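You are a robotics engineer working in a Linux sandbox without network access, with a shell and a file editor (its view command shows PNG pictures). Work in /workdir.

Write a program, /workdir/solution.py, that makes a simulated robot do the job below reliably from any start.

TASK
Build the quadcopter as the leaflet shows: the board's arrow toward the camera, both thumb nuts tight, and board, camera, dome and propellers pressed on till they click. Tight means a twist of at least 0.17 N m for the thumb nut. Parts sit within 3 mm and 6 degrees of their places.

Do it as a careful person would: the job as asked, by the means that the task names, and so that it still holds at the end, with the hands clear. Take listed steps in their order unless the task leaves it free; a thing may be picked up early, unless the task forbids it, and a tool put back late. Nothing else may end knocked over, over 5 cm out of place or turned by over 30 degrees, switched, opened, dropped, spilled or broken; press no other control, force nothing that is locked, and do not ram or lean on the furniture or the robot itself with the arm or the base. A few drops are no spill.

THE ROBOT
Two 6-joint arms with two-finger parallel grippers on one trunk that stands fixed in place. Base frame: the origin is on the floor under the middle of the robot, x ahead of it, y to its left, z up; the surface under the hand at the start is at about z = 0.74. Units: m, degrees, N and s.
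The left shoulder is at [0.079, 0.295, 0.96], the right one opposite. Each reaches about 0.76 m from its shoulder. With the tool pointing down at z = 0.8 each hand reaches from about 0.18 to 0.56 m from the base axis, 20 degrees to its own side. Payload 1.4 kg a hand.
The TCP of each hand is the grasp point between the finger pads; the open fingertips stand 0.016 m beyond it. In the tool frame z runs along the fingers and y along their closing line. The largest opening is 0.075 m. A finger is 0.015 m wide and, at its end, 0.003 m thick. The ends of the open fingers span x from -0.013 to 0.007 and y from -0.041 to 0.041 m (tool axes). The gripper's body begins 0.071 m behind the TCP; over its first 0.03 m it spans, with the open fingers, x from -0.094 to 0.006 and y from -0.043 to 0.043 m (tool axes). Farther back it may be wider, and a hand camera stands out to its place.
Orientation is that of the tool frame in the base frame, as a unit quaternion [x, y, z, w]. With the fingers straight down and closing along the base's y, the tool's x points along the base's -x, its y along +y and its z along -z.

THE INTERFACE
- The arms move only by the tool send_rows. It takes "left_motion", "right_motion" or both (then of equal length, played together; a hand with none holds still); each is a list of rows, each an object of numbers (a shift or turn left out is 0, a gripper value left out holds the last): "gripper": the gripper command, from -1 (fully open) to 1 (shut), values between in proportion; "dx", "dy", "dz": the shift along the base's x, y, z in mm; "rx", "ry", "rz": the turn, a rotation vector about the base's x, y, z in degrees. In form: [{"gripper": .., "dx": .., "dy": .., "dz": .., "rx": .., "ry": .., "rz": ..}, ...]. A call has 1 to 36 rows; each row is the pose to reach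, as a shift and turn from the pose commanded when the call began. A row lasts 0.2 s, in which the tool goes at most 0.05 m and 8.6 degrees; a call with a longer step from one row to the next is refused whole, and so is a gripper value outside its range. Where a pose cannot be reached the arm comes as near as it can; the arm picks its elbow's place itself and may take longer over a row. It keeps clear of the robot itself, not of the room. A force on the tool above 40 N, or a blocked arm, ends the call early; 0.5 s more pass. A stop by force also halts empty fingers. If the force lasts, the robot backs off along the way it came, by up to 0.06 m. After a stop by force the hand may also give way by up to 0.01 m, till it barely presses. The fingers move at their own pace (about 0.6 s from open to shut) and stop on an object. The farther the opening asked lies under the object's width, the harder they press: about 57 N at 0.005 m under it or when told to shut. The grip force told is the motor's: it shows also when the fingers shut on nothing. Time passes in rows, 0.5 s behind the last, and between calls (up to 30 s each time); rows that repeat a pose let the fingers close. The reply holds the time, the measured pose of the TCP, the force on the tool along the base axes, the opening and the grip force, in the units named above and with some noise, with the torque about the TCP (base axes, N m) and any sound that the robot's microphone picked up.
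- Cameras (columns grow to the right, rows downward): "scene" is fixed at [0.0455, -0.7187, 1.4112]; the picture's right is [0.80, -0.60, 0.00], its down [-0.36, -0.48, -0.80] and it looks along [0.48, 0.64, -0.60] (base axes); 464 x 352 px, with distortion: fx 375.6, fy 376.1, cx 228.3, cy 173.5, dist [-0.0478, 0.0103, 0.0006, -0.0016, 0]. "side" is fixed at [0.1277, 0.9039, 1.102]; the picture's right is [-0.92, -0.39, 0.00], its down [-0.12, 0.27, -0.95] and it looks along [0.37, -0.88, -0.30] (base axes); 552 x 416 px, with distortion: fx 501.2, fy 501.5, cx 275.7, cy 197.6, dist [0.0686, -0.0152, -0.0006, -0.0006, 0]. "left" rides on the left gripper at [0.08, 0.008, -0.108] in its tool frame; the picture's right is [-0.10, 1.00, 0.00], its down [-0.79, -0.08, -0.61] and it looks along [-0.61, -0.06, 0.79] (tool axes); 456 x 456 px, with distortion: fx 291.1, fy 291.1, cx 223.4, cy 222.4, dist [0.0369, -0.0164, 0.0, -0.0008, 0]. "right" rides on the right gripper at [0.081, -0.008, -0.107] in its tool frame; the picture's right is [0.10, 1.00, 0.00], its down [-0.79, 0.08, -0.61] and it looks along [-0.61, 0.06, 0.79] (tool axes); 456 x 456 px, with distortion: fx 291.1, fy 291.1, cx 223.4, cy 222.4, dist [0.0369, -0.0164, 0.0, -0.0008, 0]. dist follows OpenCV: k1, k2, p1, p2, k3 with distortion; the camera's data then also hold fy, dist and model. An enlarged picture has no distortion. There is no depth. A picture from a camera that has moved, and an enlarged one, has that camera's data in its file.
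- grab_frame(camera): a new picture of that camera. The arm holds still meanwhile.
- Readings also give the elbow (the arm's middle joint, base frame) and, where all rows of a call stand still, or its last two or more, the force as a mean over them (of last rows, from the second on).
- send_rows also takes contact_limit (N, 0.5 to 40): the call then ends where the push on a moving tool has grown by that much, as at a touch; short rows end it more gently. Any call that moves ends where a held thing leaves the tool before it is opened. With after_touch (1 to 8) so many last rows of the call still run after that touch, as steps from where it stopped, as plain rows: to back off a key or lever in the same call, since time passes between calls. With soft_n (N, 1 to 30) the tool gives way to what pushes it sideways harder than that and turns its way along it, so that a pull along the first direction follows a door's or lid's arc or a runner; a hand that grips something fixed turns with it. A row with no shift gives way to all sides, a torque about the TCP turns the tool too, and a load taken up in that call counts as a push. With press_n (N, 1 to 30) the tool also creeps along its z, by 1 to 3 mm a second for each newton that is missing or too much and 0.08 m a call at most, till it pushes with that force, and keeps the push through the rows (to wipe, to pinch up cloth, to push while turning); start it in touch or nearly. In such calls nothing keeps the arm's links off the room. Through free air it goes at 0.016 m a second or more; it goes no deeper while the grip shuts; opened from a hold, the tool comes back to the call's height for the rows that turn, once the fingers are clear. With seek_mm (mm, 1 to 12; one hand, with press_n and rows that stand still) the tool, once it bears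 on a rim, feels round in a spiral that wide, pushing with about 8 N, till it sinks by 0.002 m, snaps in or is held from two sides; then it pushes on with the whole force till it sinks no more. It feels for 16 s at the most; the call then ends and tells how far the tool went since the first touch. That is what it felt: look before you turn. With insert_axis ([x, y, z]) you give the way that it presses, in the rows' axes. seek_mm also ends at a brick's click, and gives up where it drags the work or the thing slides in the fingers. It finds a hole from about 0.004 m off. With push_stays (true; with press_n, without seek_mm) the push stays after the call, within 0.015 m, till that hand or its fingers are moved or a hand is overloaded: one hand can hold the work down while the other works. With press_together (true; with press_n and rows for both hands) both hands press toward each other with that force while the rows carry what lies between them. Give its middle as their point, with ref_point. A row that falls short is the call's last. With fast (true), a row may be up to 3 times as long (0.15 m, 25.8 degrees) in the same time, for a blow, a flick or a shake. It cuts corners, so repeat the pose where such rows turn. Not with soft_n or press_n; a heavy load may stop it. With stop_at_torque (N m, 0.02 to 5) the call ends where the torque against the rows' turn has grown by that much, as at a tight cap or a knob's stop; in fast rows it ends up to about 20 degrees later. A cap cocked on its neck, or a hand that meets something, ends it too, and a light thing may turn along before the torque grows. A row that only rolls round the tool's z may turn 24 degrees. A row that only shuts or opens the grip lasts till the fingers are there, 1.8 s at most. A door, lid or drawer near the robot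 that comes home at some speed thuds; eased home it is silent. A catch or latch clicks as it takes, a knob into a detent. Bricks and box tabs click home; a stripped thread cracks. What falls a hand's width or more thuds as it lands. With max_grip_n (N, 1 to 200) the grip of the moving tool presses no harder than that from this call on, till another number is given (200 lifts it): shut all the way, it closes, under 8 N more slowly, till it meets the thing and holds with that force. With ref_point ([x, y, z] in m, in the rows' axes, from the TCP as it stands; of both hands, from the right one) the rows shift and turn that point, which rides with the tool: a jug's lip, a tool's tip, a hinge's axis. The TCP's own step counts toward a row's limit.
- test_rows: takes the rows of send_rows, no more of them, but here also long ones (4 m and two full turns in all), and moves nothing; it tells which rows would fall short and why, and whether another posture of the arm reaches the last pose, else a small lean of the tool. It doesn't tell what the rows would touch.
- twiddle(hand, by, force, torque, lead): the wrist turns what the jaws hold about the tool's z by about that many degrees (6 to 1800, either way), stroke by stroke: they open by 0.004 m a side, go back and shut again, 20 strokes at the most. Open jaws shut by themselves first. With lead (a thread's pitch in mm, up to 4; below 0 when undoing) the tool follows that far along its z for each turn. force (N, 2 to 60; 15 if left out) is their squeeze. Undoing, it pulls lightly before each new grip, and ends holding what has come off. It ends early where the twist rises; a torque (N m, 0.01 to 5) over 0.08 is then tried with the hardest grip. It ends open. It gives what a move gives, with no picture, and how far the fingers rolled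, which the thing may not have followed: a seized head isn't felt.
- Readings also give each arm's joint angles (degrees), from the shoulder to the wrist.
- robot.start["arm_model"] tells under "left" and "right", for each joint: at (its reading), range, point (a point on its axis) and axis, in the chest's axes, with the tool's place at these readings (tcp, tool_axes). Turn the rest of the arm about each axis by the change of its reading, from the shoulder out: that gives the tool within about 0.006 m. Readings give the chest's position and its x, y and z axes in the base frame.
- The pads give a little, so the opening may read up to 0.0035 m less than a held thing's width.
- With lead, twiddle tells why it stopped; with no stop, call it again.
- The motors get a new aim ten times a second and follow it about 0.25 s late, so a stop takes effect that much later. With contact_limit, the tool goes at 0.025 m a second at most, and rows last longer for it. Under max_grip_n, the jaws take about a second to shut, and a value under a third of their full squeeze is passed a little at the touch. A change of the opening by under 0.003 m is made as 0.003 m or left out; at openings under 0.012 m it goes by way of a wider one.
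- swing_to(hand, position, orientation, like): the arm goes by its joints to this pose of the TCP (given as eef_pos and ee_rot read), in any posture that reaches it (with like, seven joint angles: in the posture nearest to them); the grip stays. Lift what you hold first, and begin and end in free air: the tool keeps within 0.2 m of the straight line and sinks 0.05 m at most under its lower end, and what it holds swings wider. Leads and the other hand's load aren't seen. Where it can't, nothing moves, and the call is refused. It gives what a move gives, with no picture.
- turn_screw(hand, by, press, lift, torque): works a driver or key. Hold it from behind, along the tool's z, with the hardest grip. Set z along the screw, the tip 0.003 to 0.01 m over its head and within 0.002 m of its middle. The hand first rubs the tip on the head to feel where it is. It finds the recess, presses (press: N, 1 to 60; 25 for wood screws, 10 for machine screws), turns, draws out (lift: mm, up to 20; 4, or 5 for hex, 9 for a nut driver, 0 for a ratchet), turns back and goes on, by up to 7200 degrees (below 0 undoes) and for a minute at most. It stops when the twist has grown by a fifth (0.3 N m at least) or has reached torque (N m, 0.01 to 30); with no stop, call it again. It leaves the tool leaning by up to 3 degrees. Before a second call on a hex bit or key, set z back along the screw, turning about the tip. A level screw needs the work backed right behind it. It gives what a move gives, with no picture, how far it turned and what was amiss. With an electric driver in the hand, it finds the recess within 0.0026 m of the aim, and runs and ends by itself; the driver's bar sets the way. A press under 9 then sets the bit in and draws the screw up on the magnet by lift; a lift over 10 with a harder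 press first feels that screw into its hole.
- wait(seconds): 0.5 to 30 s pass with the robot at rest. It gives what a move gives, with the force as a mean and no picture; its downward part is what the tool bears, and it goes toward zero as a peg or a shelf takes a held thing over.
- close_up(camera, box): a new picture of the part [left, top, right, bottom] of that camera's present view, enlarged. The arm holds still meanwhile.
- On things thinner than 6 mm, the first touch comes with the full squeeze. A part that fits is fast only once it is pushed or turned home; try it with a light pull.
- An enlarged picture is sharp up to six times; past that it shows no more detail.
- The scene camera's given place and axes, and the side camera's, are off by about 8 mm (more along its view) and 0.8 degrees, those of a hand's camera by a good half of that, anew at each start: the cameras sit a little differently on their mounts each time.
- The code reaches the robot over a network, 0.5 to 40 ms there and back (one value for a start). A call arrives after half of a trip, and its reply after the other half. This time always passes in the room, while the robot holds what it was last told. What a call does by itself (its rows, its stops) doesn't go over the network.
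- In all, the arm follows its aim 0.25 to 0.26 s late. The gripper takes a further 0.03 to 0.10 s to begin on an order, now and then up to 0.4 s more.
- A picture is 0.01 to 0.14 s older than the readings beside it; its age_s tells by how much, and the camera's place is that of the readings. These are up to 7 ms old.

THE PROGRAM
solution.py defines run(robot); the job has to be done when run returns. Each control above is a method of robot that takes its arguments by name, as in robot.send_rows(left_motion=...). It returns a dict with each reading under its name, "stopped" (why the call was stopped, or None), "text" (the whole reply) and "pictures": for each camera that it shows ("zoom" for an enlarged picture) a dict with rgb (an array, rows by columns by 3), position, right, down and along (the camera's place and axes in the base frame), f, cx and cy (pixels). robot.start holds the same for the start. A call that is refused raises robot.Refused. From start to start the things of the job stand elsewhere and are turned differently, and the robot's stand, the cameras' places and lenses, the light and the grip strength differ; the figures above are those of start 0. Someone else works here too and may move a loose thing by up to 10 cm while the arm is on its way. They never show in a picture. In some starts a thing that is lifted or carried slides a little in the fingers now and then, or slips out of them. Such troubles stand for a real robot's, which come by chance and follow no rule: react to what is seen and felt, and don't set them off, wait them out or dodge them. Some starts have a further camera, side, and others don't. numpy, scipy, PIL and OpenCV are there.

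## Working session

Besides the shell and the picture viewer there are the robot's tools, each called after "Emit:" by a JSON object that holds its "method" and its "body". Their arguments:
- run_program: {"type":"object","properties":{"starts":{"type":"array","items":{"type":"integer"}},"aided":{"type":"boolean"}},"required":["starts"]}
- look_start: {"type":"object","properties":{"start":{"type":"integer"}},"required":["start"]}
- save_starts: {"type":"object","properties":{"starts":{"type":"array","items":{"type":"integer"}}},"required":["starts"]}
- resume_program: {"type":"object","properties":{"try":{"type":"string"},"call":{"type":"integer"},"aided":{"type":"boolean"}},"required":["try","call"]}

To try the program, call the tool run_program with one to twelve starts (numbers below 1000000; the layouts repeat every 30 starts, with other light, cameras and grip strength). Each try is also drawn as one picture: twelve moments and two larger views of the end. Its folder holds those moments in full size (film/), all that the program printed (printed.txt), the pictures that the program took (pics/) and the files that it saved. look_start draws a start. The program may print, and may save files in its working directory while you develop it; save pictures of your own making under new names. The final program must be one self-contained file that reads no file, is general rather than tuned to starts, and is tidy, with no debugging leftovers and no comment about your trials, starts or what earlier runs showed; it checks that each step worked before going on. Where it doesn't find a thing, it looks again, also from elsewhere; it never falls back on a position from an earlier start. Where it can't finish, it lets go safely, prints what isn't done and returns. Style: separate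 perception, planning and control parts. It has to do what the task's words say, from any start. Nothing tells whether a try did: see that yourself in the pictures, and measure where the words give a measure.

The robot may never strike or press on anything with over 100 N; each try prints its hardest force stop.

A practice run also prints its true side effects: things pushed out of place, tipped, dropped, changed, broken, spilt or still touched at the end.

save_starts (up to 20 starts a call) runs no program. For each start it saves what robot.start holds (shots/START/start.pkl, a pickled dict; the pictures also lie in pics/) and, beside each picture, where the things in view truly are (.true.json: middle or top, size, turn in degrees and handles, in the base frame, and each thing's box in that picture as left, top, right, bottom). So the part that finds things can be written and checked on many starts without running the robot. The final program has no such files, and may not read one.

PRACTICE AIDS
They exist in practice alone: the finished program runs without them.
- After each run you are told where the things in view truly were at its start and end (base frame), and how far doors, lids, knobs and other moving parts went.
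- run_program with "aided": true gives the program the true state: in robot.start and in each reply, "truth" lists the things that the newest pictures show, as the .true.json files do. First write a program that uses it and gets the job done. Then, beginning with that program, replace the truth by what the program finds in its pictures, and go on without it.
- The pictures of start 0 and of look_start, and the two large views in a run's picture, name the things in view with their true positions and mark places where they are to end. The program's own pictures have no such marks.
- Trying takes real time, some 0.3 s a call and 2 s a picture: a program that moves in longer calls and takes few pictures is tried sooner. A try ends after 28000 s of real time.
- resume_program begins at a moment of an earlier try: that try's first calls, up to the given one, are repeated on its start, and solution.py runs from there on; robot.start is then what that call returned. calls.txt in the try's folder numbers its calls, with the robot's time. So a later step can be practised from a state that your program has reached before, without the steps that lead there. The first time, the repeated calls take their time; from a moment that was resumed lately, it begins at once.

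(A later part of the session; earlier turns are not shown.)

```bash
cd /workdir; cat src/f_belief.py src/g_scene.py
```

```text
# ======================================================================================
# Perception: what is believed about the parts and the arms
# ======================================================================================

SOLIDS = {'hub': hub_solids, 'camera': camera_solids, 'board': board_solids, 'arm': arm_solids, 'plate': plate_solids,
          'nut': nut_solids, 'guard': guard_solids, 'prop': prop_solids, 'battery': battery_solids, 'dome': dome_solids}
KIT = [('hub', 'grey', 1), ('plate', 'black', 1), ('battery', 'teal', 1), ('arm', 'red', 2), ('arm', 'white', 2),
       ('guard', 'yellow', 4), ('prop', 'blue', 2), ('prop', 'orange', 2), ('board', 'green', 1), ('camera', 'red', 1),
       ('nut', 'purple', 2), ('dome', 'white', 1)]
# The turn after which a part looks the same again; 0 for round ones.
PERIODS = {'plate': 180, 'battery': 180, 'prop': 180, 'nut': 0, 'dome': 0}


class Part:
    """A piece of the kit. It is 'unseen', 'loose' on the table, 'held' by a hand, or 'mounted' on another part."""

    def __init__(self, kind, colour):
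        self.kind, self.colour, self.period = kind, colour, PERIODS.get(kind, 360)
        self.model = Model(SOLIDS[kind](colour))
        self.state, self.parent, self.local, self.sought = 'unseen', None, None, False

    def __str__(self):
        return f'{self.colour} {self.kind}'

    @property
    def T(self):
        return self.local if self.parent is None else self.parent.T @ self.local

    @property
    def middle(self):
        return apply(self.T, (self.model.corners.min(axis=0) + self.model.corners.max(axis=0)) / 2)

    @property
    def root(self):
        return self.parent.root if isinstance(self.parent, Part) else self

    def rides_on(self, other):
        return self.parent is other or (isinstance(self.parent, Part) and self.parent.rides_on(other))


class Belief:
    """A Kalman filter over both arms' errors and over each part's shift and turn on what carries it."""

    def __init__(self, hands, parts):
        sizes = [len(Gauge.DOUBT)] * len(hands) + [3] * len(parts)
        ends = np.cumsum(sizes)
        self.span = {thing: np.arange(end - size, end) for thing, size, end in zip([*hands, *parts], sizes, ends)}
        self.P = np.diag(np.r_[np.tile(Gauge.DOUBT, len(hands)), np.zeros(3 * len(parts))] ** 2)
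        self.last = {hand: hand.angles for hand in hands}

    def forget(self, part, shift_mm, turn_deg):
        """Drops what is known of a part's place, but for the given doubt."""
        self.P[self.span[part], :] = self.P[:, self.span[part]] = 0
        self.doubt(part, shift_mm, turn_deg)

    def doubt(self, part, shift_mm, turn_deg):
        span = self.span[part]
        self.P[span, span] += np.array([shift_mm * MM, shift_mm * MM, turn_deg * DEG]) ** 2

    def note_move(self, hand):
        """Lets the passing part of an arm's error fade as its joints move."""
        travel = length(hand.angles - self.last[hand])
        if travel > 0.05:
            kept, play = 0.85 * math.exp(-travel / 20), self.span[hand][Gauge.PLAY]
            hand.gauge.error[Gauge.PLAY] *= kept
            self.P[play, :] *= kept
            self.P[:, play] *= kept
            self.P[play, play] += (1 - kept ** 2) * Gauge.DOUBT[Gauge.PLAY] ** 2
            self.P[self.span[hand], self.span[hand]] += (0.01 * Gauge.DOUBT) ** 2 * min(1.0, travel / 30)
            self.last[hand] = hand.angles

    def _slopes(self, hand, part):
        """A part's pose in a hand's camera, and its twist there for each entry of the state."""
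        tool, arm = hand.gauge.truly(hand.angles)
        T, slopes, link = part.T, np.zeros((6, len(self.P))), part
        slopes[:, self.span[hand]] = -adjoint(inv(T) @ tool) @ arm
        while link is not None:
            slopes[:, self.span[link]] = adjoint(inv(T) @ link.T @ pose(link.local[:3, :3].T))[:, [0, 1, 5]]
            link = link.parent
        return inv(tool @ hand.mount) @ T, slopes

    def expect(self, hand, part):
        """Where a hand's camera should see a part, and the covariance of that."""
        T, slopes = self._slopes(hand, part)
        return T, slopes @ self.P @ slopes.T + spread(0.3, 0.3)

    def _weigh(self, hand, part, fit):
        T, slopes = self._slopes(hand, part)
        covariance = np.linalg.inv(fit.information + np.linalg.inv(spread(100, 60)))
        miss = twist_of(inv(T) @ fit.T) + covariance @ fit.pull
        noise = 4 * covariance + spread(0.25, (0.4, 0.4, 0.3 if part.period else 180))
        return miss, slopes, slopes @ self.P @ slopes.T + noise

    def surprise(self, hand, part, fit):
        """The squared Mahalanobis distance of a fit from what was expected."""
        miss, _, total = self._weigh(hand, part, fit)
        return float(miss @ np.linalg.solve(total, miss))

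    def update(self, hand, part, fit):
        miss, slopes, total = self._weigh(hand, part, fit)
        total = total * max(1.0, miss @ np.linalg.solve(total, miss) / 12)
        gain = np.linalg.solve(total, slopes @ self.P).T
        step, shrink = gain @ miss, gain @ slopes @ self.P
        self.P -= (shrink + shrink.T) / 2
        for thing, span in self.span.items():
            if not isinstance(thing, Part):
                thing.gauge.error += step[span]
            elif thing.state in ('loose', 'mounted'):
                dx, dy, yaw = step[span]
                thing.local = pose(turn([0, 0, yaw]) @ thing.local[:3, :3], thing.local[:3, 3] + (dx, dy, 0))
# ======================================================================================
# Perception: finding and following the parts
# ======================================================================================

HUES = ('red', 'orange', 'yellow', 'green', 'teal', 'blue', 'purple')
# What gives a part away: the pixels' class, their middle on the part and their radius (mm), and their least area (cm²).
TELLTALES = {'grey hub': ('dark', (0, 0, 10), 65, 45), 'black plate': ('dark', (0, 0, 8), 45, 25),
             'teal battery': ('teal', (0, 0, 25), 40, 7), 'red arm': ('red', (-20, 0, 18), 55, 6),
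             'white arm': ('dark', (0, 0, 33), 16, 0.4), 'yellow guard': ('yellow', (16, 0, 10), 55, 3),
             'blue prop': ('blue', (0, 0, 7), 50, 2.5), 'orange prop': ('orange', (0, 0, 7), 50, 2.5),
             'green board': ('green', (0, 0, 10), 22, 2.5), 'red camera': ('red', (0, 0, 18), 15, 1.3),
             'purple nut': ('purple', (0, 0, 18), 14, 1), 'white dome': ('faint', (0, 0, 8), 26, 0.8)}
# The map of the table: its cells' size and their middles, with rows along x and columns along y.
CELL = 4 * MM
GRID = np.stack(np.meshgrid(np.arange(0.1, 0.86, CELL), np.arange(-0.76, 0.76, CELL), [TABLE], indexing='ij'),
                axis=-1)[:, :, 0].astype(np.float32)
# The share of a model's edges that must show in a picture, to find a part and to follow one.
FOUND, FOLLOWED = 0.62, 0.5


def white_of(rgb):
    """The table top's colour, from a picture that is mostly of the table."""
    pixels = rgb[:300:3, ::3].reshape(-1, 3).astype(float)
    brightness = pixels.sum(axis=1)
    return np.median(pixels[brightness > np.percentile(brightness, 75)], axis=0)


def colour_masks(view):
    """Which pixels have each of the kit's hues, are dark, or look like the table: with faint edges, or plain."""
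    features = view.smooth(0.8)
    chroma = np.linalg.norm(features[..., 1:], axis=2) / (features[..., 0] + 0.08)
    hues = unit((np.array([COLOURS[hue] for hue in HUES]) @ TO_FEATURE.T)[:, 1:])
    nearest = np.argmax(features[..., 1:] @ hues.T, axis=2)
    masks = {hue: (nearest == k) & (chroma > 0.55) for k, hue in enumerate(HUES)}
    masks['dark'] = (chroma <= 0.55) & (features[..., 0] < 0.5)
    masks['table'] = (chroma < 0.16) & (features[..., 0] > 0.55)
    steepness = np.hypot(*(cv2.Sobel(view.smooth(1.2)[..., 0], cv2.CV_32F, a, 1 - a) / 8 for a in (0, 1)))
    masks['faint'] = (steepness > 0.014) & (cv2.erode(masks['table'].astype(np.uint8), np.ones((3, 3))) > 0)
    masks['plain'] = masks['table'] & (cv2.dilate((steepness > 0.018).astype(np.uint8), disc(4)) == 0)
    return masks


def disc(radius):
    return cv2.getStructuringElement(cv2.MORPH_ELLIPSE, (2 * radius + 1,) * 2)


def silhouette(view, bodies, grow=0):
    mask = np.zeros(view.size[::-1], np.uint8)
    for model, T in bodies:
        pixels = np.clip(view.pixels(apply(T, model.corners)), -5000, 5000).round().astype(np.int32)
        for hull in model.hulls(pixels):
            cv2.fillConvexPoly(mask, cv2.convexHull(hull), 1)
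    return cv2.dilate(mask, disc(grow)) > 0


def frame_of(view, model, T):
    """The corners of the pixel box round a model."""
    pixels = view.pixels(apply(T, model.corners))
    return pixels.min(axis=0), pixels.max(axis=0)


def colour_match(view, model, T, others):
    """The share of a model's visible surface that has about the colour it should have, and the share in view."""
    low, high = frame_of(view, model, T)
    xs, ys = (np.linspace(a, b, 28) for a, b in zip(low, high))
    pixels = np.stack(np.meshgrid(xs, ys), axis=-1).reshape(-1, 2)
    own = np.isfinite(model.cast(T, view.rays(pixels))[0])
    pixels = pixels[own & view.holds(pixels)]
    _, body, expected, _ = cast_all([(model, T), *others], view.rays(pixels))
    if np.sum(body == 0) < 5:
        return 0.0, 0.0
    column, row = pixels[body == 0].round().astype(int).T
    found, expected = view.smooth(0.8)[row, column], expected[body == 0]
    tints = [f[:, 1:] / (f[:, :1] + 0.15) for f in (found, expected)]
    alike = np.linalg.norm(tints[0] - tints[1], axis=1) < 0.25 + 0.5 * np.linalg.norm(tints[1], axis=1)
    ratio = (found[:, 0] + 0.1) / (expected[:, 0] + 0.1)
    return float(np.mean(alike & (ratio > 0.5) & (ratio < 1.9))), float(len(found) / own.sum())


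def from_above(view, camera, masks, height):
    """Masks of a view laid on the map, as if all that they show were at one height over the table."""
    seen = apply(inv(camera), GRID + (0, 0, height))
    pixels = np.where((np.linalg.norm(seen, axis=2) < 0.62)[..., None], view.pixels(seen), -9).astype(np.float32)
    return cv2.remap(np.dstack(masks).astype(np.float32), pixels, None, cv2.INTER_LINEAR)


class Scene:
    """Keeps track of the kit's parts through the pictures of the hand cameras."""

    def __init__(self, hands):
        self.hands = hands
        self.parts = [Part(kind, colour) for kind, colour, count in KIT for _ in range(count)]
        self.hub, self.belief = self.parts[0], Belief(hands, self.parts)
        self.glimpses, self.hints, self.bare = [], {str(part): [] for part in self.parts}, None

    def those(self, state=None, kind=None, colour=None):
        return [part for part in self.parts if state in (None, part.state) and kind in (None, part.kind)
                and colour in (None, part.colour)]

    def whole(self, part):
        """The model of a part with all that is mounted on it."""
        return part.model.joined([(p.model, inv(part.T) @ p.T) for p in self.parts if p.rides_on(part)])

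    def calibrate(self, hand):
        """Finds the table's colour in a hand's camera, and where that camera truly sits, from the fingers in it."""
        picture = hand.picture()
        hand.white = white_of(picture['rgb'])
        views = [View(picture, hand.white), View(hand.picture([88, 130, 368, 410]), hand.white)]
        fingers, told, carry = gripper_model(hand.opening), inv(hand.told_mount), adjoint(hand.told_mount)
        T = shift_into_place(views[0], fingers, told, [], 36).T
        fit = refine(views, fingers, T, carry @ spread(4, 0.3) @ carry.T, (), (12, 12, 6, 3), told)
        log('calibrate', hand.name, fit.score, twist_of(told @ inv(fit.T)) / U, hand.white)
        if fit.score > FOUND:
            hand.mount = inv(fit.T)
        return fit.score > FOUND

    def _around(self, hand, view, without=(), riders=False):
        """The gripper and the parts that may show in a view, as models with their poses in the camera."""
        bodies, to_camera = [(gripper_model(hand.opening), inv(hand.mount))], inv(hand.T @ hand.mount)
        bodies += [(gripper_model(other.opening), to_camera @ other.T) for other in self.hands
                   if other is not hand and length(other.T[:3, 3] - hand.T[:3, 3]) < 0.3]
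        for part in self.parts:
            left_out = any(part is other or (riders and part.rides_on(other)) for other in without)
            if part.state != 'unseen' and not left_out and not (part.rides_on(self.hub) and self.hub.state == 'unseen'):
                T = to_camera @ part.T
                low, high = frame_of(view, part.model, T)
                if T[2, 3] > 0.02 and np.all(high > 0) and np.all(low < view.size):
                    bodies.append((part.model, T))
        return bodies

    def _view(self, hand):
        hand.view = View(hand.picture(), hand.white)
        self.belief.note_move(hand)
        return hand.view

    def _zoom(self, hand, model, T, least=0.1):
        """An enlarged view, at least that many metres wide, of a model that is at T in a hand's camera."""
        low, high = (np.clip(corner, 0, hand.view.size) for corner in frame_of(hand.view, model, T))
        side = int(np.clip(max(*(high - low) + 24, least * hand.view.f / T[2, 3]), 76, hand.view.size.min()))
        left, top = np.clip((low + high - side) / 2, 0, hand.view.size - side).astype(int).tolist()
        view = View(hand.picture([left, top, left + side, top + side]), hand.white)
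        self.belief.note_move(hand)
        return view

    def look(self, hand):
        """Takes a picture, follows the loose parts in it, and searches it for those that are missing."""
        view = self._view(hand)
        eye = (hand.T @ hand.mount)[:3, 3]
        loose = sorted(self.those('loose'), key=lambda part: length(part.T[:3, 3] - eye))
        if not any([self._follow(hand, view, part) for part in loose]) and len(loose) > len(self.those('loose')) + 1:
            # When nothing is where it should be, the picture was taken while the arm still swayed.
            for part in loose:
                part.state = 'loose'
            return
        masks = colour_masks(view)
        for kind, colour, _ in KIT:
            for part in self.those('unseen', kind, colour):
                if not any(self._try(hand, view, part, spot) for spot in self._seeds(hand, view, part, masks)):
                    break
            if not self.those('unseen', kind, colour):
                self.hints[f'{colour} {kind}'].clear()
        if self.bare is None:
            self.glimpses.append((hand, hand.angles, masks['plain']))
        show(self, hand, view, 'look')

    def inspect(self, hand, part):
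        """Looks closely at a loose or mounted part; true if it is about where it was thought to be."""
        view = self._zoom(hand, self.whole(part), self.belief.expect(hand, part)[0])
        found = self._follow(hand, view, part)
        show(self, hand, view, 'inspect')
        return found

    def _follow(self, hand, view, part):
        """Fits a part near its expected place; one that is clearly not there counts as unseen again."""
        model, (T, covariance) = self.whole(part), self.belief.expect(hand, part)
        low, high = frame_of(view, model, T)
        if T[2, 3] < 0.02 or length(T[:3, 3]) > 0.6 or np.any(high < 0) or np.any(low > view.size):
            return False
        others, scale = self._around(hand, view, [part], riders=True), view.f / T[2, 3]
        share = colour_match(view, model, T, others)[1]
        if share < 0.2 and len(Outline(view, model, T, others)) < 100:
            return False
        reach = 3 * math.sqrt(np.linalg.eigvalsh(covariance[:3, :3])[-1]) * scale
        start = shift_into_place(view, model, T, others, reach).T if reach > 7 else T
        fit = refine([view], model, start, 2 * covariance, others, (8, 5, 3), T)
        log('follow', hand.name, part, share, reach, fit.score, fit.count, self.belief.surprise(hand, part, fit), twist_of(inv(T) @ fit.T) / U)
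        if fit.count < 10:
            return False
        if fit.score < FOUND or self.belief.surprise(hand, part, fit) > 25:
            yaws = (-14, -7, 0, 7, 14) if part.period else (0,)
            start = max((shift_into_place(view, model, T @ place(yaw=yaw), others, reach + 12 * MM * scale)
                         for yaw in yaws), key=lambda trial: trial.score).T
            moved = refine([view], model, start, covariance + spread((10, 10, 0.3), (0.3, 0.3, 10)), others, (10, 6, 3), T)
            log('moved?', moved.score, twist_of(inv(T) @ moved.T) / U)
            if (share > 0.4 or moved.count > 150) and moved.score > max(FOUND, fit.score + (0.05 if fit.score < FOUND else -0.03)):
                self.belief.doubt(part.root, 10, 10)
                fit = moved
        if fit.score > FOLLOWED and self.belief.surprise(hand, part, fit) < 40:
            self.belief.update(hand, part, fit)
            return True
        if part.state == 'loose' and share > 0.6 and length(T[:3, 3]) < 0.45:
            log('LOST', part)
            part.state = 'unseen'
        return False

    def _seeds(self, hand, view, part, masks):
        """Places on the table where pixels that no known thing explains suggest a part, the likeliest first."""
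        name, point, radius, least = TELLTALES[str(part)]
        unexplained = ~silhouette(view, self._around(hand, view), 5 if name == 'faint' else 3)
        layers = from_above(view, hand.T @ hand.mount, [masks[name] & unexplained, masks['table'] & unexplained,
                                                        unexplained], point[2] * MM)
        sigma = 0.6 * radius * MM / CELL
        area = cv2.GaussianBlur(layers[..., 0], (0, 0), sigma) * 2 * math.pi * (100 * sigma * CELL) ** 2
        round_about = cv2.blur(layers, (int(2 * (radius + 25) * MM / CELL),) * 2)
        peaks = ((area == cv2.dilate(area, np.ones((int(sigma) * 2 + 1,) * 2))) & (area > least)
                 & (round_about[..., 1] > 0.25 * round_about[..., 2]))
        return GRID[peaks][np.argsort(-area[peaks])] + (0, 0, point[2] * MM)

    def _try(self, hand, view, part, spot):
        """Tests whether a missing part stands at a spot, at any yaw, and confirms that in an enlarged picture."""
        others, camera, model = self._around(hand, view), hand.T @ hand.mount, self.whole(part)
        _, point, radius, _ = TELLTALES[str(part)]
        reach = (0.35 * radius + 9) * MM * view.f / apply(inv(camera), spot)[2]
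        starts = (inv(camera) @ place(*spot, yaw) @ pose(None, -np.array(point) * MM)
                  for yaw in np.arange(0, part.period or 1, 15))
        trials = [shift_into_place(view, model, T, others[:1], reach) for T in starts]
        if max(trial.score for trial in trials) < 0.28:
            return False
        last, fits = part.local, []
        for T in (trial.T for trial in sorted(trials, key=lambda trial: -trial.score * trial.count)[:3]):
            part.local = place(*(camera @ T)[:2, 3], TABLE, yaw_of(camera @ T))
            self.belief.forget(part, 15, 10)
            prior, covariance = self.belief.expect(hand, part)
            fits.append((refine([view], model, T, covariance, others, (10, 6, 3), prior), part.local, prior, covariance))
        fit, part.local, prior, covariance = max(fits, key=lambda entry: entry[0].score)
        colour, share = colour_match(view, model, fit.T, others)
        log('try', hand.name, part, (camera @ fit.T)[:3, 3] * 100, yaw_of(camera @ fit.T), max(t.score for t in trials), fit.score, fit.count, colour, share)
        if fit.score > 0.66 and fit.count > 15 and colour > 0.4:
            self.hints[str(part)].append((fit.score * min(fit.count, 100), part.middle))
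        if fit.score > 0.56 and colour > 0.4 and share > (0.8 if part.colour == 'white' else 0.55):
            zoom = self._zoom(hand, model, fit.T)
            fit = refine([zoom], model, fit.T, covariance, others, (12, 8, 5, 3), prior)
            log('confirm', part, fit.score, fit.count, colour_match(zoom, model, fit.T, others), self.belief.surprise(hand, part, fit))
            show(self, hand, zoom, 'confirm', [(model, fit.T)])
            if fit.score > (0.55 if part.kind == 'dome' else FOUND) and self.belief.surprise(hand, part, fit) < 25:
                part.state, part.sought = 'loose', False
                self.belief.update(hand, part, fit)
                return True
        part.local = last
        return False

    def hint(self, part, visited):
        """The likeliest spot, away from those visited, at which a part like this seemed to show; or None."""
        taken = visited + [other.middle for other in self.those(None, part.kind) if other.state != 'unseen']
        hints = [hint for hint in self.hints[str(part)] if all(length((hint[1] - at)[:2]) > 0.035 for at in taken)]
        return max(hints, key=lambda hint: hint[0], default=(0, None))[1]

    def inspect_held(self, hand):
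        """Fits the held part in the fingers; true if it is there."""
        part = hand.held
        model, T, taken = self.whole(part), inv(hand.mount) @ part.local, inv(hand.mount) @ hand.taken
        view = hand.zoom = self._zoom(hand, model, T, 0.12)
        others = self._around(hand, view, [part], riders=True)
        fit = max((refine([view], model, T, spread((1, 1, 0.3), (1, 1, 3)), others, reaches, taken)
                   for reaches in ((4, 3), (12, 8, 5, 3))), key=lambda f: f.score)
        free = refine([view], model, fit.T, spread(4, 6), others, (12, 8, 5, 3))
        if free.score < FOUND:
            start = shift_into_place(view, model, T, others, 10 * MM * view.f / T[2, 3]).T
            free = max(free, refine([view], model, start, spread(6, 10), others, (24, 16, 10, 5, 3), T),
                       key=lambda f: f.score)
        log('held', part, fit.score, fit.count, twist_of(inv(taken) @ fit.T) / U, 'free', free.score, twist_of(inv(taken) @ free.T) / U)
        if free.score > max(FOLLOWED, fit.score + 0.06):
            fit, hand.taken = free, hand.mount @ free.T
        if fit.score > FOLLOWED:
            part.local = hand.mount @ fit.T
        show(self, hand, view, 'held')
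        return fit.score > FOLLOWED

    def inspect_target(self, hand, part):
        """Follows what the held part is to go on, in the same picture or else in one of its own."""
        found = self._follow(hand, hand.zoom, part)
        show(self, hand, hand.zoom, 'held')
        if not found:
            self.look(hand)
            found = part.root.state != 'unseen' and self.inspect(hand, part.root)
        return found

    def misfit(self, hand, part, seat):
        """How a mounted part lies off its seat, as a twist; None if it can't be made out."""
        T = self.belief.expect(hand, part)[0]
        view = self._zoom(hand, part.model, T, 0.12)
        self._follow(hand, view, self.hub)
        T = self.belief.expect(hand, part)[0]
        fit = refine([view], part.model, T, spread((0.7, 0.7, 3), (3, 3, 5)), self._around(hand, view, [part]), (16, 10, 5, 3))
        off = twist_of(inv(self.belief.expect(hand, part.parent)[0] @ seat) @ fit.T)
        log('misfit', part, fit.score, fit.count, off / U)
        show(self, hand, view, 'seat')
        return off if fit.score > FOLLOWED else None

    def map_table(self):
        """Finds the cells of the map with plain table top or a part in them, and with nothing else above."""
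        votes, own = np.zeros((3, *GRID.shape[:2])), np.zeros(GRID.shape[:2], np.uint8)
        for hand, angles, plain in self.glimpses:
            camera = hand.gauge.truly(angles)[0] @ hand.mount
            bodies = [(part.model, inv(camera) @ part.T) for part in self.those('loose')]
            bodies = [(gripper_model(WIDE), inv(hand.mount))] + [(model, T) for model, T in bodies if T[2, 3] > 0.1]
            vote = np.where(plain, 1, -1) * ~silhouette(hand.view, bodies, 9)
            votes += [from_above(hand.view, camera, [vote], height) for height in (0, 0.02, 0.04)]
        for part in self.those('loose'):
            cells = np.rint((apply(part.T, part.model.corners) - GRID[0, 0])[:, 1::-1] / CELL).astype(np.int32)
            cv2.fillConvexPoly(own, cv2.convexHull(cells), 1)
        bare = (votes[0] > 0.3) & np.all(votes > -0.3, axis=0) | cv2.dilate(own, disc(5)) & (votes[0] > -0.3) | own
        _, labels, stats, _ = cv2.connectedComponentsWithStats(1 - cv2.morphologyEx(bare, cv2.MORPH_CLOSE, disc(2)))
        bare = ((labels == 0) | (stats[labels, cv2.CC_STAT_AREA] < 60)).astype(np.uint8)
        _, labels, stats, _ = cv2.connectedComponentsWithStats(cv2.morphologyEx(bare, cv2.MORPH_OPEN, disc(6)))
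        self.bare = labels == 1 + np.argmax(stats[1:, cv2.CC_STAT_AREA])
```

```bash
cd /workdir; sed -n 1,270p src/h_plan.py
```

```text
# ======================================================================================
# Planning: grips, room for the gripper, and places on the table
# ======================================================================================

# How high over its seat a part first meets its fit, and how high it rests until it is fastened (mm).
FITS = {'camera': (4.5, 1.5), 'board': (4.5, 1.3), 'arm': (11, 0), 'plate': (18.3, 0.5), 'nut': (14.3, 6),
        'guard': (19.5, 0), 'prop': (8, 1.5), 'battery': (13, 0), 'dome': (7, 1.5)}
CLICKING = ('camera', 'board', 'prop', 'dome')


class Seat:
    """A place that the leaflet shows for a part: a pose on the hub, or on the part in another seat."""

    def __init__(self, base, kind, colour, x=0.0, y=0.0, z=0.0, yaw=0.0):
        self.base, self.kind, self.colour = base, kind, colour
        self.local = place(yaw=yaw) @ place(x * MM, y * MM, z * MM)
        self.entry, self.rest = np.array(FITS[kind]) * MM
        self.part, self.done = None, False

    def __str__(self):
        return f'{self.colour} {self.kind}'

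    @property
    def parent(self):
        return self.base.part if isinstance(self.base, Seat) else self.base

    @property
    def T(self):
        return self.parent.T @ self.local

    def poses(self):
        """All poses of a part that fill this seat."""
        return [self.T @ place(yaw=yaw) for yaw in range(0, 360, PERIODS.get(self.kind, 360) or 30)]

    def turn_like(self, goal):
        """Of the poses that fill this seat, settles on the one that is turned most like a goal."""
        self.local = inv(self.parent.T) @ min(self.poses(), key=lambda T: abs(wrap(yaw_of(inv(T) @ goal))))

    def is_filled(self, off):
        """Whether a part that lies off this seat by a twist is in it, fastened or not."""
        turned = abs(off[5]) if PERIODS.get(self.kind, 360) and self.kind != 'prop' else 0
        return (length(off[:2]) < 2.5 * MM and off[2] < 2 * MM + (0 if self.done else self.rest)
                and max(length(off[3:5]), turned) < 5 * DEG)


def leaflet(hub):
    """The seats, step by step. The hub's camera is toward its -y, and the board's arrow toward the board's -y."""
    arms = {yaw: Seat(hub, 'arm', colour, REACH, yaw=yaw) for yaw, colour in ARM_COLOURS.items()}
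    plate = Seat(hub, 'plate', 'black', 0, 0, BEAM)
    return [[Seat(hub, 'camera', 'red', 0, SOCKET_AT, DECK)], [Seat(hub, 'board', 'green', 0, 0, DECK)],
            list(arms.values()),
            [plate],
            [Seat(hub, 'nut', 'purple', side * STUD, 0, PLATE) for side in (-1, 1)],
            [Seat(arm, 'guard', 'yellow', 0, 0, BEAM) for arm in arms.values()],
            [Seat(arm, 'prop', PROP_COLOURS[yaw], 0, 0, MOTOR) for yaw, arm in arms.items()],
            [Seat(plate, 'battery', 'teal', 0, 0, PLATE - BEAM)], [Seat(hub, 'dome', 'white', 0, MAST_AT, MAST)]]


ANY = tuple(range(0, 360, 15))
TILTS = (-10, 0, 8, 16, 24, 32, 40, 48)
# Where a part may be pinched: the middle and the fingertips' height (mm), the width (mm), the headings, and a cost.
HOLDS = {
    'hub': [((0, MAST_AT, 30), 11.8, ANY, 0)],
    'camera': [((0, 0, 8), 22, (90, 270), 0), ((0, -5.5, 6), 29, (0, 180), 3)],
    'board': [((0, 0, 6.2), 36, (0, 90, 180, 270), 0)],
    'arm': [((-52, 0, 13), 16, (0, 180), 0), ((0, 0, 26.5), 27.9, ANY, 0.5)],
    'plate': [((0, 0, 7), 44.2, (90, 270), 0)],
    'nut': [((0, 0, 9), 24.6, ANY, 0)],
    'guard': [((0, 0, 2.5), 39.2, ANY, 0), ((0, 0, 6.5), 39.2, ANY, 1.5)],
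    'prop': [((0, 0, 3), 15, ANY, 0), ((0, 0, 9.8), 15, ANY, 3)],
    'battery': [((0, 0, 15), 36.7, (90, 270), 0)],
    'dome': [((0, 0, 2.5), 34.1, ANY, 0)],
}
PINCH = np.array([1, 0, 10]) * MM
FINGERTIP = np.array([(6.8, 0, 15), (5.1, 0, 16), (-3.3, 0, 16), (-5.4, 0, 15)]) * MM
# The room left beside each finger when taking a part, and when letting it go.
TAKE_GAP, LEAVE_GAP = 6 * MM, 4 * MM
NUT_OPENING = 0.036


def gripper_points():
    """Points along the edges of the shut gripper and of its camera, and how each moves with the opening."""
    camera, rails = box(74, 103, -20, 20, -137, -105, 'black'), box(-94, 7, -52, 52, -71, -58, 'black')
    model = Model([Solid(solid.rings, solid.colour) for solid in gripper_solids(0) + [camera, rails]])
    points, slides = [], []
    for a, b in model.edges[:, :2]:
        solid = np.searchsorted(model.first_corner, a, side='right') - 1
        hull, ends = model.hulls(model.corners)[solid], model.corners[[a, b]]
        finger, count = abs(hull[:, 1].mean()) > 0.5 * MM and np.ptp(hull[:, 1]) < 30 * MM, length(ends[1] - ends[0])
        points.append(np.linspace(*ends, int(count / (4 * MM if ends[0, 2] > -30 * MM else 10 * MM)) + 2))
        slides.append(np.full(len(points[-1]), np.sign(hull[:, 1].mean()) / 2 if finger else 0.0))
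    points, slides = np.vstack(points), np.concatenate(slides)
    keep = np.unique(np.c_[np.rint(points / (2 * MM)), slides], axis=0, return_index=True)[1]
    return points[keep], np.outer(slides[keep], (0, 1, 0))


GRIPPER_POINTS, GRIPPER_SLIDES = gripper_points()


def gripper_cloud(tools, openings):
    """The gripper's points at each of many tool poses."""
    points = GRIPPER_POINTS + GRIPPER_SLIDES * np.reshape(openings, (-1, 1, 1))
    return points @ tools[:, :3, :3].transpose(0, 2, 1) + tools[:, None, :3, 3]


def holding_down(hand):
    """The pose on the hub at which a hand's shut fingertips hold it down, leaning out of the other hand's way."""
    spot = np.array([-22 * hand.side, MAST_AT, DECK]) * MM
    return pose(rz(90 - 10 * hand.side) @ rx(-47 * hand.side) @ DOWN, spot) @ place(z=-16 * MM)


class Relief:
    """The heights of some bodies on a grid: what is met by anything that comes straight down."""

    def __init__(self, bodies, corner, size, cell, floor):
        self.corner, self.cell = np.array(corner[:2]), cell
        self.heights = np.full([int(s / cell) for s in size], floor, np.float32)
        hulls = [hull for model, T in bodies for hull in model.hulls(apply(T, model.corners))]
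        for hull in sorted(hulls, key=lambda h: h[:, 2].max()):
            cells = np.rint((hull[:, :2] - self.corner)[:, ::-1] / cell * 16).astype(np.int32)
            cv2.fillConvexPoly(self.heights, cv2.convexHull(cells), float(hull[:, 2].max()), shift=4)

    @classmethod
    def of_table(cls, bodies):
        return cls(bodies, GRID[0, 0], np.array(GRID.shape[:2]) * CELL + 1e-6, CELL / 2, TABLE - 3 * MM)

    def grown(self, by):
        wider = copy.copy(self)
        wider.heights = cv2.dilate(self.heights, disc(round(by / self.cell)))
        return wider

    def under(self, points):
        cells = np.rint((points[..., :2] - self.corner) / self.cell).astype(int)
        return self.heights[tuple(np.clip(cells[..., k], 0, self.heights.shape[k] - 1) for k in (0, 1))]

    def clearance(self, clouds):
        return (clouds[..., 2] - self.under(clouds)).min(axis=-1)


class Grips:
    """All ways to hold one kind of part: tool poses in its frame, with their widths, tilts and costs."""

    def __init__(self, part):
        rows = []
        for (point, width, headings, cost), tilt in itertools.product(HOLDS[part.kind], TILTS):
            for heading in headings:
                R = aimed((0, 0, 0), heading, tilt)[:3, :3]
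                offset = np.r_[(R @ PINCH)[:2], (FINGERTIP @ R[2]).min()]
                rows.append((pose(R, np.array(point) * MM - offset), width * MM, tilt, cost + abs(tilt) / 12 + (tilt < 0)))
        tools, widths, tilts, costs = (np.array(column) for column in zip(*rows))
        own = Relief([(part.model, np.eye(4))], (-0.12, -0.12), (0.24, 0.24), 0.5 * MM, -1.0).grown(1.5 * MM)
        fits = np.all([own.clearance(gripper_cloud(tools, widths + 2 * gap)) > 1 * MM for gap in (3 * MM, TAKE_GAP)], axis=0)
        self.tools, self.widths, self.tilts, self.costs = tools[fits], widths[fits], tilts[fits], costs[fits]

    def as_held(self, part, level):
        """The grip with which a part is held. If it need not be level, also those with which it would be."""
        held, pitches = copy.copy(self), np.array([0] if level else [0, -6, 6, -12, 12, -20, 20, -30, 30])
        held.tools = np.array([inv(part.local) @ pose(ry(pitch)) for pitch in pitches])
        held.widths, held.costs = np.full(len(pitches), part.parent.opening), np.abs(pitches) / 3
        held.tilts = np.array([180 - tilt_of(tool) for tool in held.tools])
        return held


class Room:
    """Rates tool poses by the arm's reach and by how near the gripper comes to things."""

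    def __init__(self, bodies, unknown, least):
        self.relief, self.least = Relief.of_table(bodies), least
        self.margins = [self.relief.grown(by * MM) for by in (2, 6, 10)]
        self.unknown = unknown

    def costs(self, hand, tools, openings):
        """The cost of coming straight down to each pose; infinite where that can't be done."""
        tools, openings = tools.reshape(-1, 4, 4), np.broadcast_to(openings, tools.shape[:-2]).ravel()
        margin = np.minimum(hand.gauge.margin(tools), hand.gauge.margin(raised(tools, 0.07)))
        costs, within = np.full(len(tools), np.inf), np.nonzero(margin > 0)[0]
        clouds = gripper_cloud(tools[within], openings[within])
        tight = [relief.clearance(clouds) < self.least for relief in self.margins]
        trunk = np.any((clouds[..., 0] < 0.15) & (np.abs(clouds[..., 1]) < 0.2), axis=1)
        unknown = np.mean(clouds[..., 2] < self.unknown.under(clouds), axis=1)
        roll = np.abs(hand.linkage.solve(tools[within])[:, 5])
        costs[within] = np.where(tight[0] | trunk, np.inf, 2.5 * tight[1] + tight[2] + 8 * np.sqrt(unknown)
                                 + 0.15 * np.maximum(12 - margin[within], 0) + (roll / 110) ** 2)
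        return costs


class Move:
    """Which hand takes which part with which grip, and the pose that it brings it to.

    A move with a seat mounts the part there; one with a stroke rakes it over the table by that shift of the hand.
    """

    def __init__(self, cost, hand, part, tool, width, goal, stroke=None):
        self.cost, self.hand, self.part, self.tool, self.width, self.goal = cost, hand, part, tool, width, goal
        self.seat, self.stroke = None, stroke


def footprint(part):
    """Points that cover the outline of a part from above, in its own frame."""
    own = Relief([(part.model, np.eye(4))], (-0.12, -0.12), (0.24, 0.24), 1 * MM, -1.0)
    return np.unique(np.rint((np.argwhere(own.heights > 0) * own.cell + own.corner) / (4 * MM)), axis=0) * 4 * MM


def hooks(part, toward):
    """Poses at which the shut fingertips stand behind an edge of a part, the spots that they catch, and a cost."""
    own, heading = Relief.of_table([(part.model, part.T)]), math.degrees(math.atan2(-toward[1], -toward[0]))
    own.heights = np.maximum(own.heights, TABLE + 0.5 * MM)
    near, far, fingers = own.grown(2 * MM), own.grown(4 * MM), GRIPPER_POINTS[GRIPPER_POINTS[:, 2] > -40 * MM]
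    steps, across = np.arange(-0.08, 0.08, 0.004), np.cross(toward, (0, 0, 1))
    shifts = np.array([pose(None, (x, y, 0)) for x in steps for y in steps])
    for roll, tilt in itertools.product((0, 90, -90), (24, 32, 40, 46, 52, 58)):
        tools = shifts @ aimed(part.middle, heading, tilt) @ place(yaw=roll)
        tools[:, 2, 3] += 1 * MM - far.clearance(fingers @ tools[0, :3, :3].T + tools[:, None, :3, 3])
        drawn = fingers @ tools[0, :3, :3].T + tools[:, None, :3, 3] + 0.018 * toward
        depths = -np.max([near.clearance(drawn + aside * MM * across) for aside in (-10, -5, 0, 5, 10)], axis=0)
        for k in np.nonzero(depths > 3 * MM)[0]:
            spot = drawn[k, np.argmax(near.under(drawn[k]) - drawn[k, :, 2])]
            yield tools[k], spot, tilt / 12 + 400 * max(8 * MM - depths[k], 0) + 100 * (drawn[k, :, 2].min() - TABLE)


def slide(part, spot, step):
    """The poses that a part takes on the table while a spot of it is drawn along, step by step."""
    T, local, corners = part.T, apply(inv(part.T), spot), part.model.corners[:, :2]
    for count in itertools.count(1):
        lever = T[:2, :2] @ (local[:2] - corners.mean(axis=0))
        yaw = (lever[0] * step[1] - lever[1] * step[0]) / (corners.var(axis=0).sum() + lever @ lever)
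        T = place(*(spot + count * step)[:2], TABLE, yaw_of(T) + yaw / DEG) @ place(*-local[:2])
        yield T


# The rough shape of the finished quadcopter.
FINISHED = Model([prism(circle(0, 0, 75), 0, 65, 'grey'),
                  *[prism(circle(REACH, 0, 60), 0, 57, 'grey').turned(yaw) for yaw in ARM_COLOURS]])


class Planner:
    """Chooses the moves that fill the seats, and those that make way for them; it shuns what has failed before."""

    def __init__(self, scene):
        self.scene, self.site, self.failures = scene, None, []
        self.grips = {part.kind: Grips(part) for part in {p.kind: p for p in scene.parts}.values()}
        # Wherever the table is not known to be bare, a thing may stand on it.
        self.unknown = Relief([], GRID[0, 0], np.array(GRID.shape[:2]) * CELL + 1e-6, CELL, 0)
        self.unknown.heights[~scene.bare] = TABLE + 0.13

    def room(self, without, least=2 * MM, more=()):
        """The room among all parts but one, and more bodies. A grip that is already taken needs less clearance."""
        parts = [p for p in self.scene.parts if p.root.state == 'loose' and not (p is without or p.rides_on(without))]
        bodies = [(p.model, p.T) for p in parts] + list(more)
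        return Room(bodies, self.unknown, -0.5 * MM if without.state == 'held' else least)

    def cut_off(self):
        """The loose parts that would be out of the hands' reach behind the finished quadcopter, the nearest first."""
        room, parts = Room([(FINISHED, self.site)], self.unknown, 2 * MM), []
        for part in sorted(self.scene.those('loose'), key=lambda part: part.T[0, 3]):
            if part.T[0, 3] > self.site[0, 3] + 0.1 and part.kind != 'hub':
                if min(costs.min() for costs in self._takes(room, part, True)[1].values()) > 15:
                    parts.append(part)
        return parts

    def _takes(self, room, part, level):
        """The grips that a part may be held with, and what each costs with each hand."""
        grips = self.grips[part.kind]
        if part.state == 'held':
            held = grips.as_held(part, level)
            return held, {part.parent: held.costs}
        takes = {hand: grips.costs + room.costs(hand, part.T @ grips.tools, grips.widths + 2 * TAKE_GAP)
                 for hand in self.scene.hands}
        for failure in (failure for failure in self.failures if failure.part is part):
            takes[failure.hand] += 1.5 * (np.sum(grips.tools[:, :3, :3] * failure.tool[:3, :3], axis=(1, 2)) > 2.97)
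```

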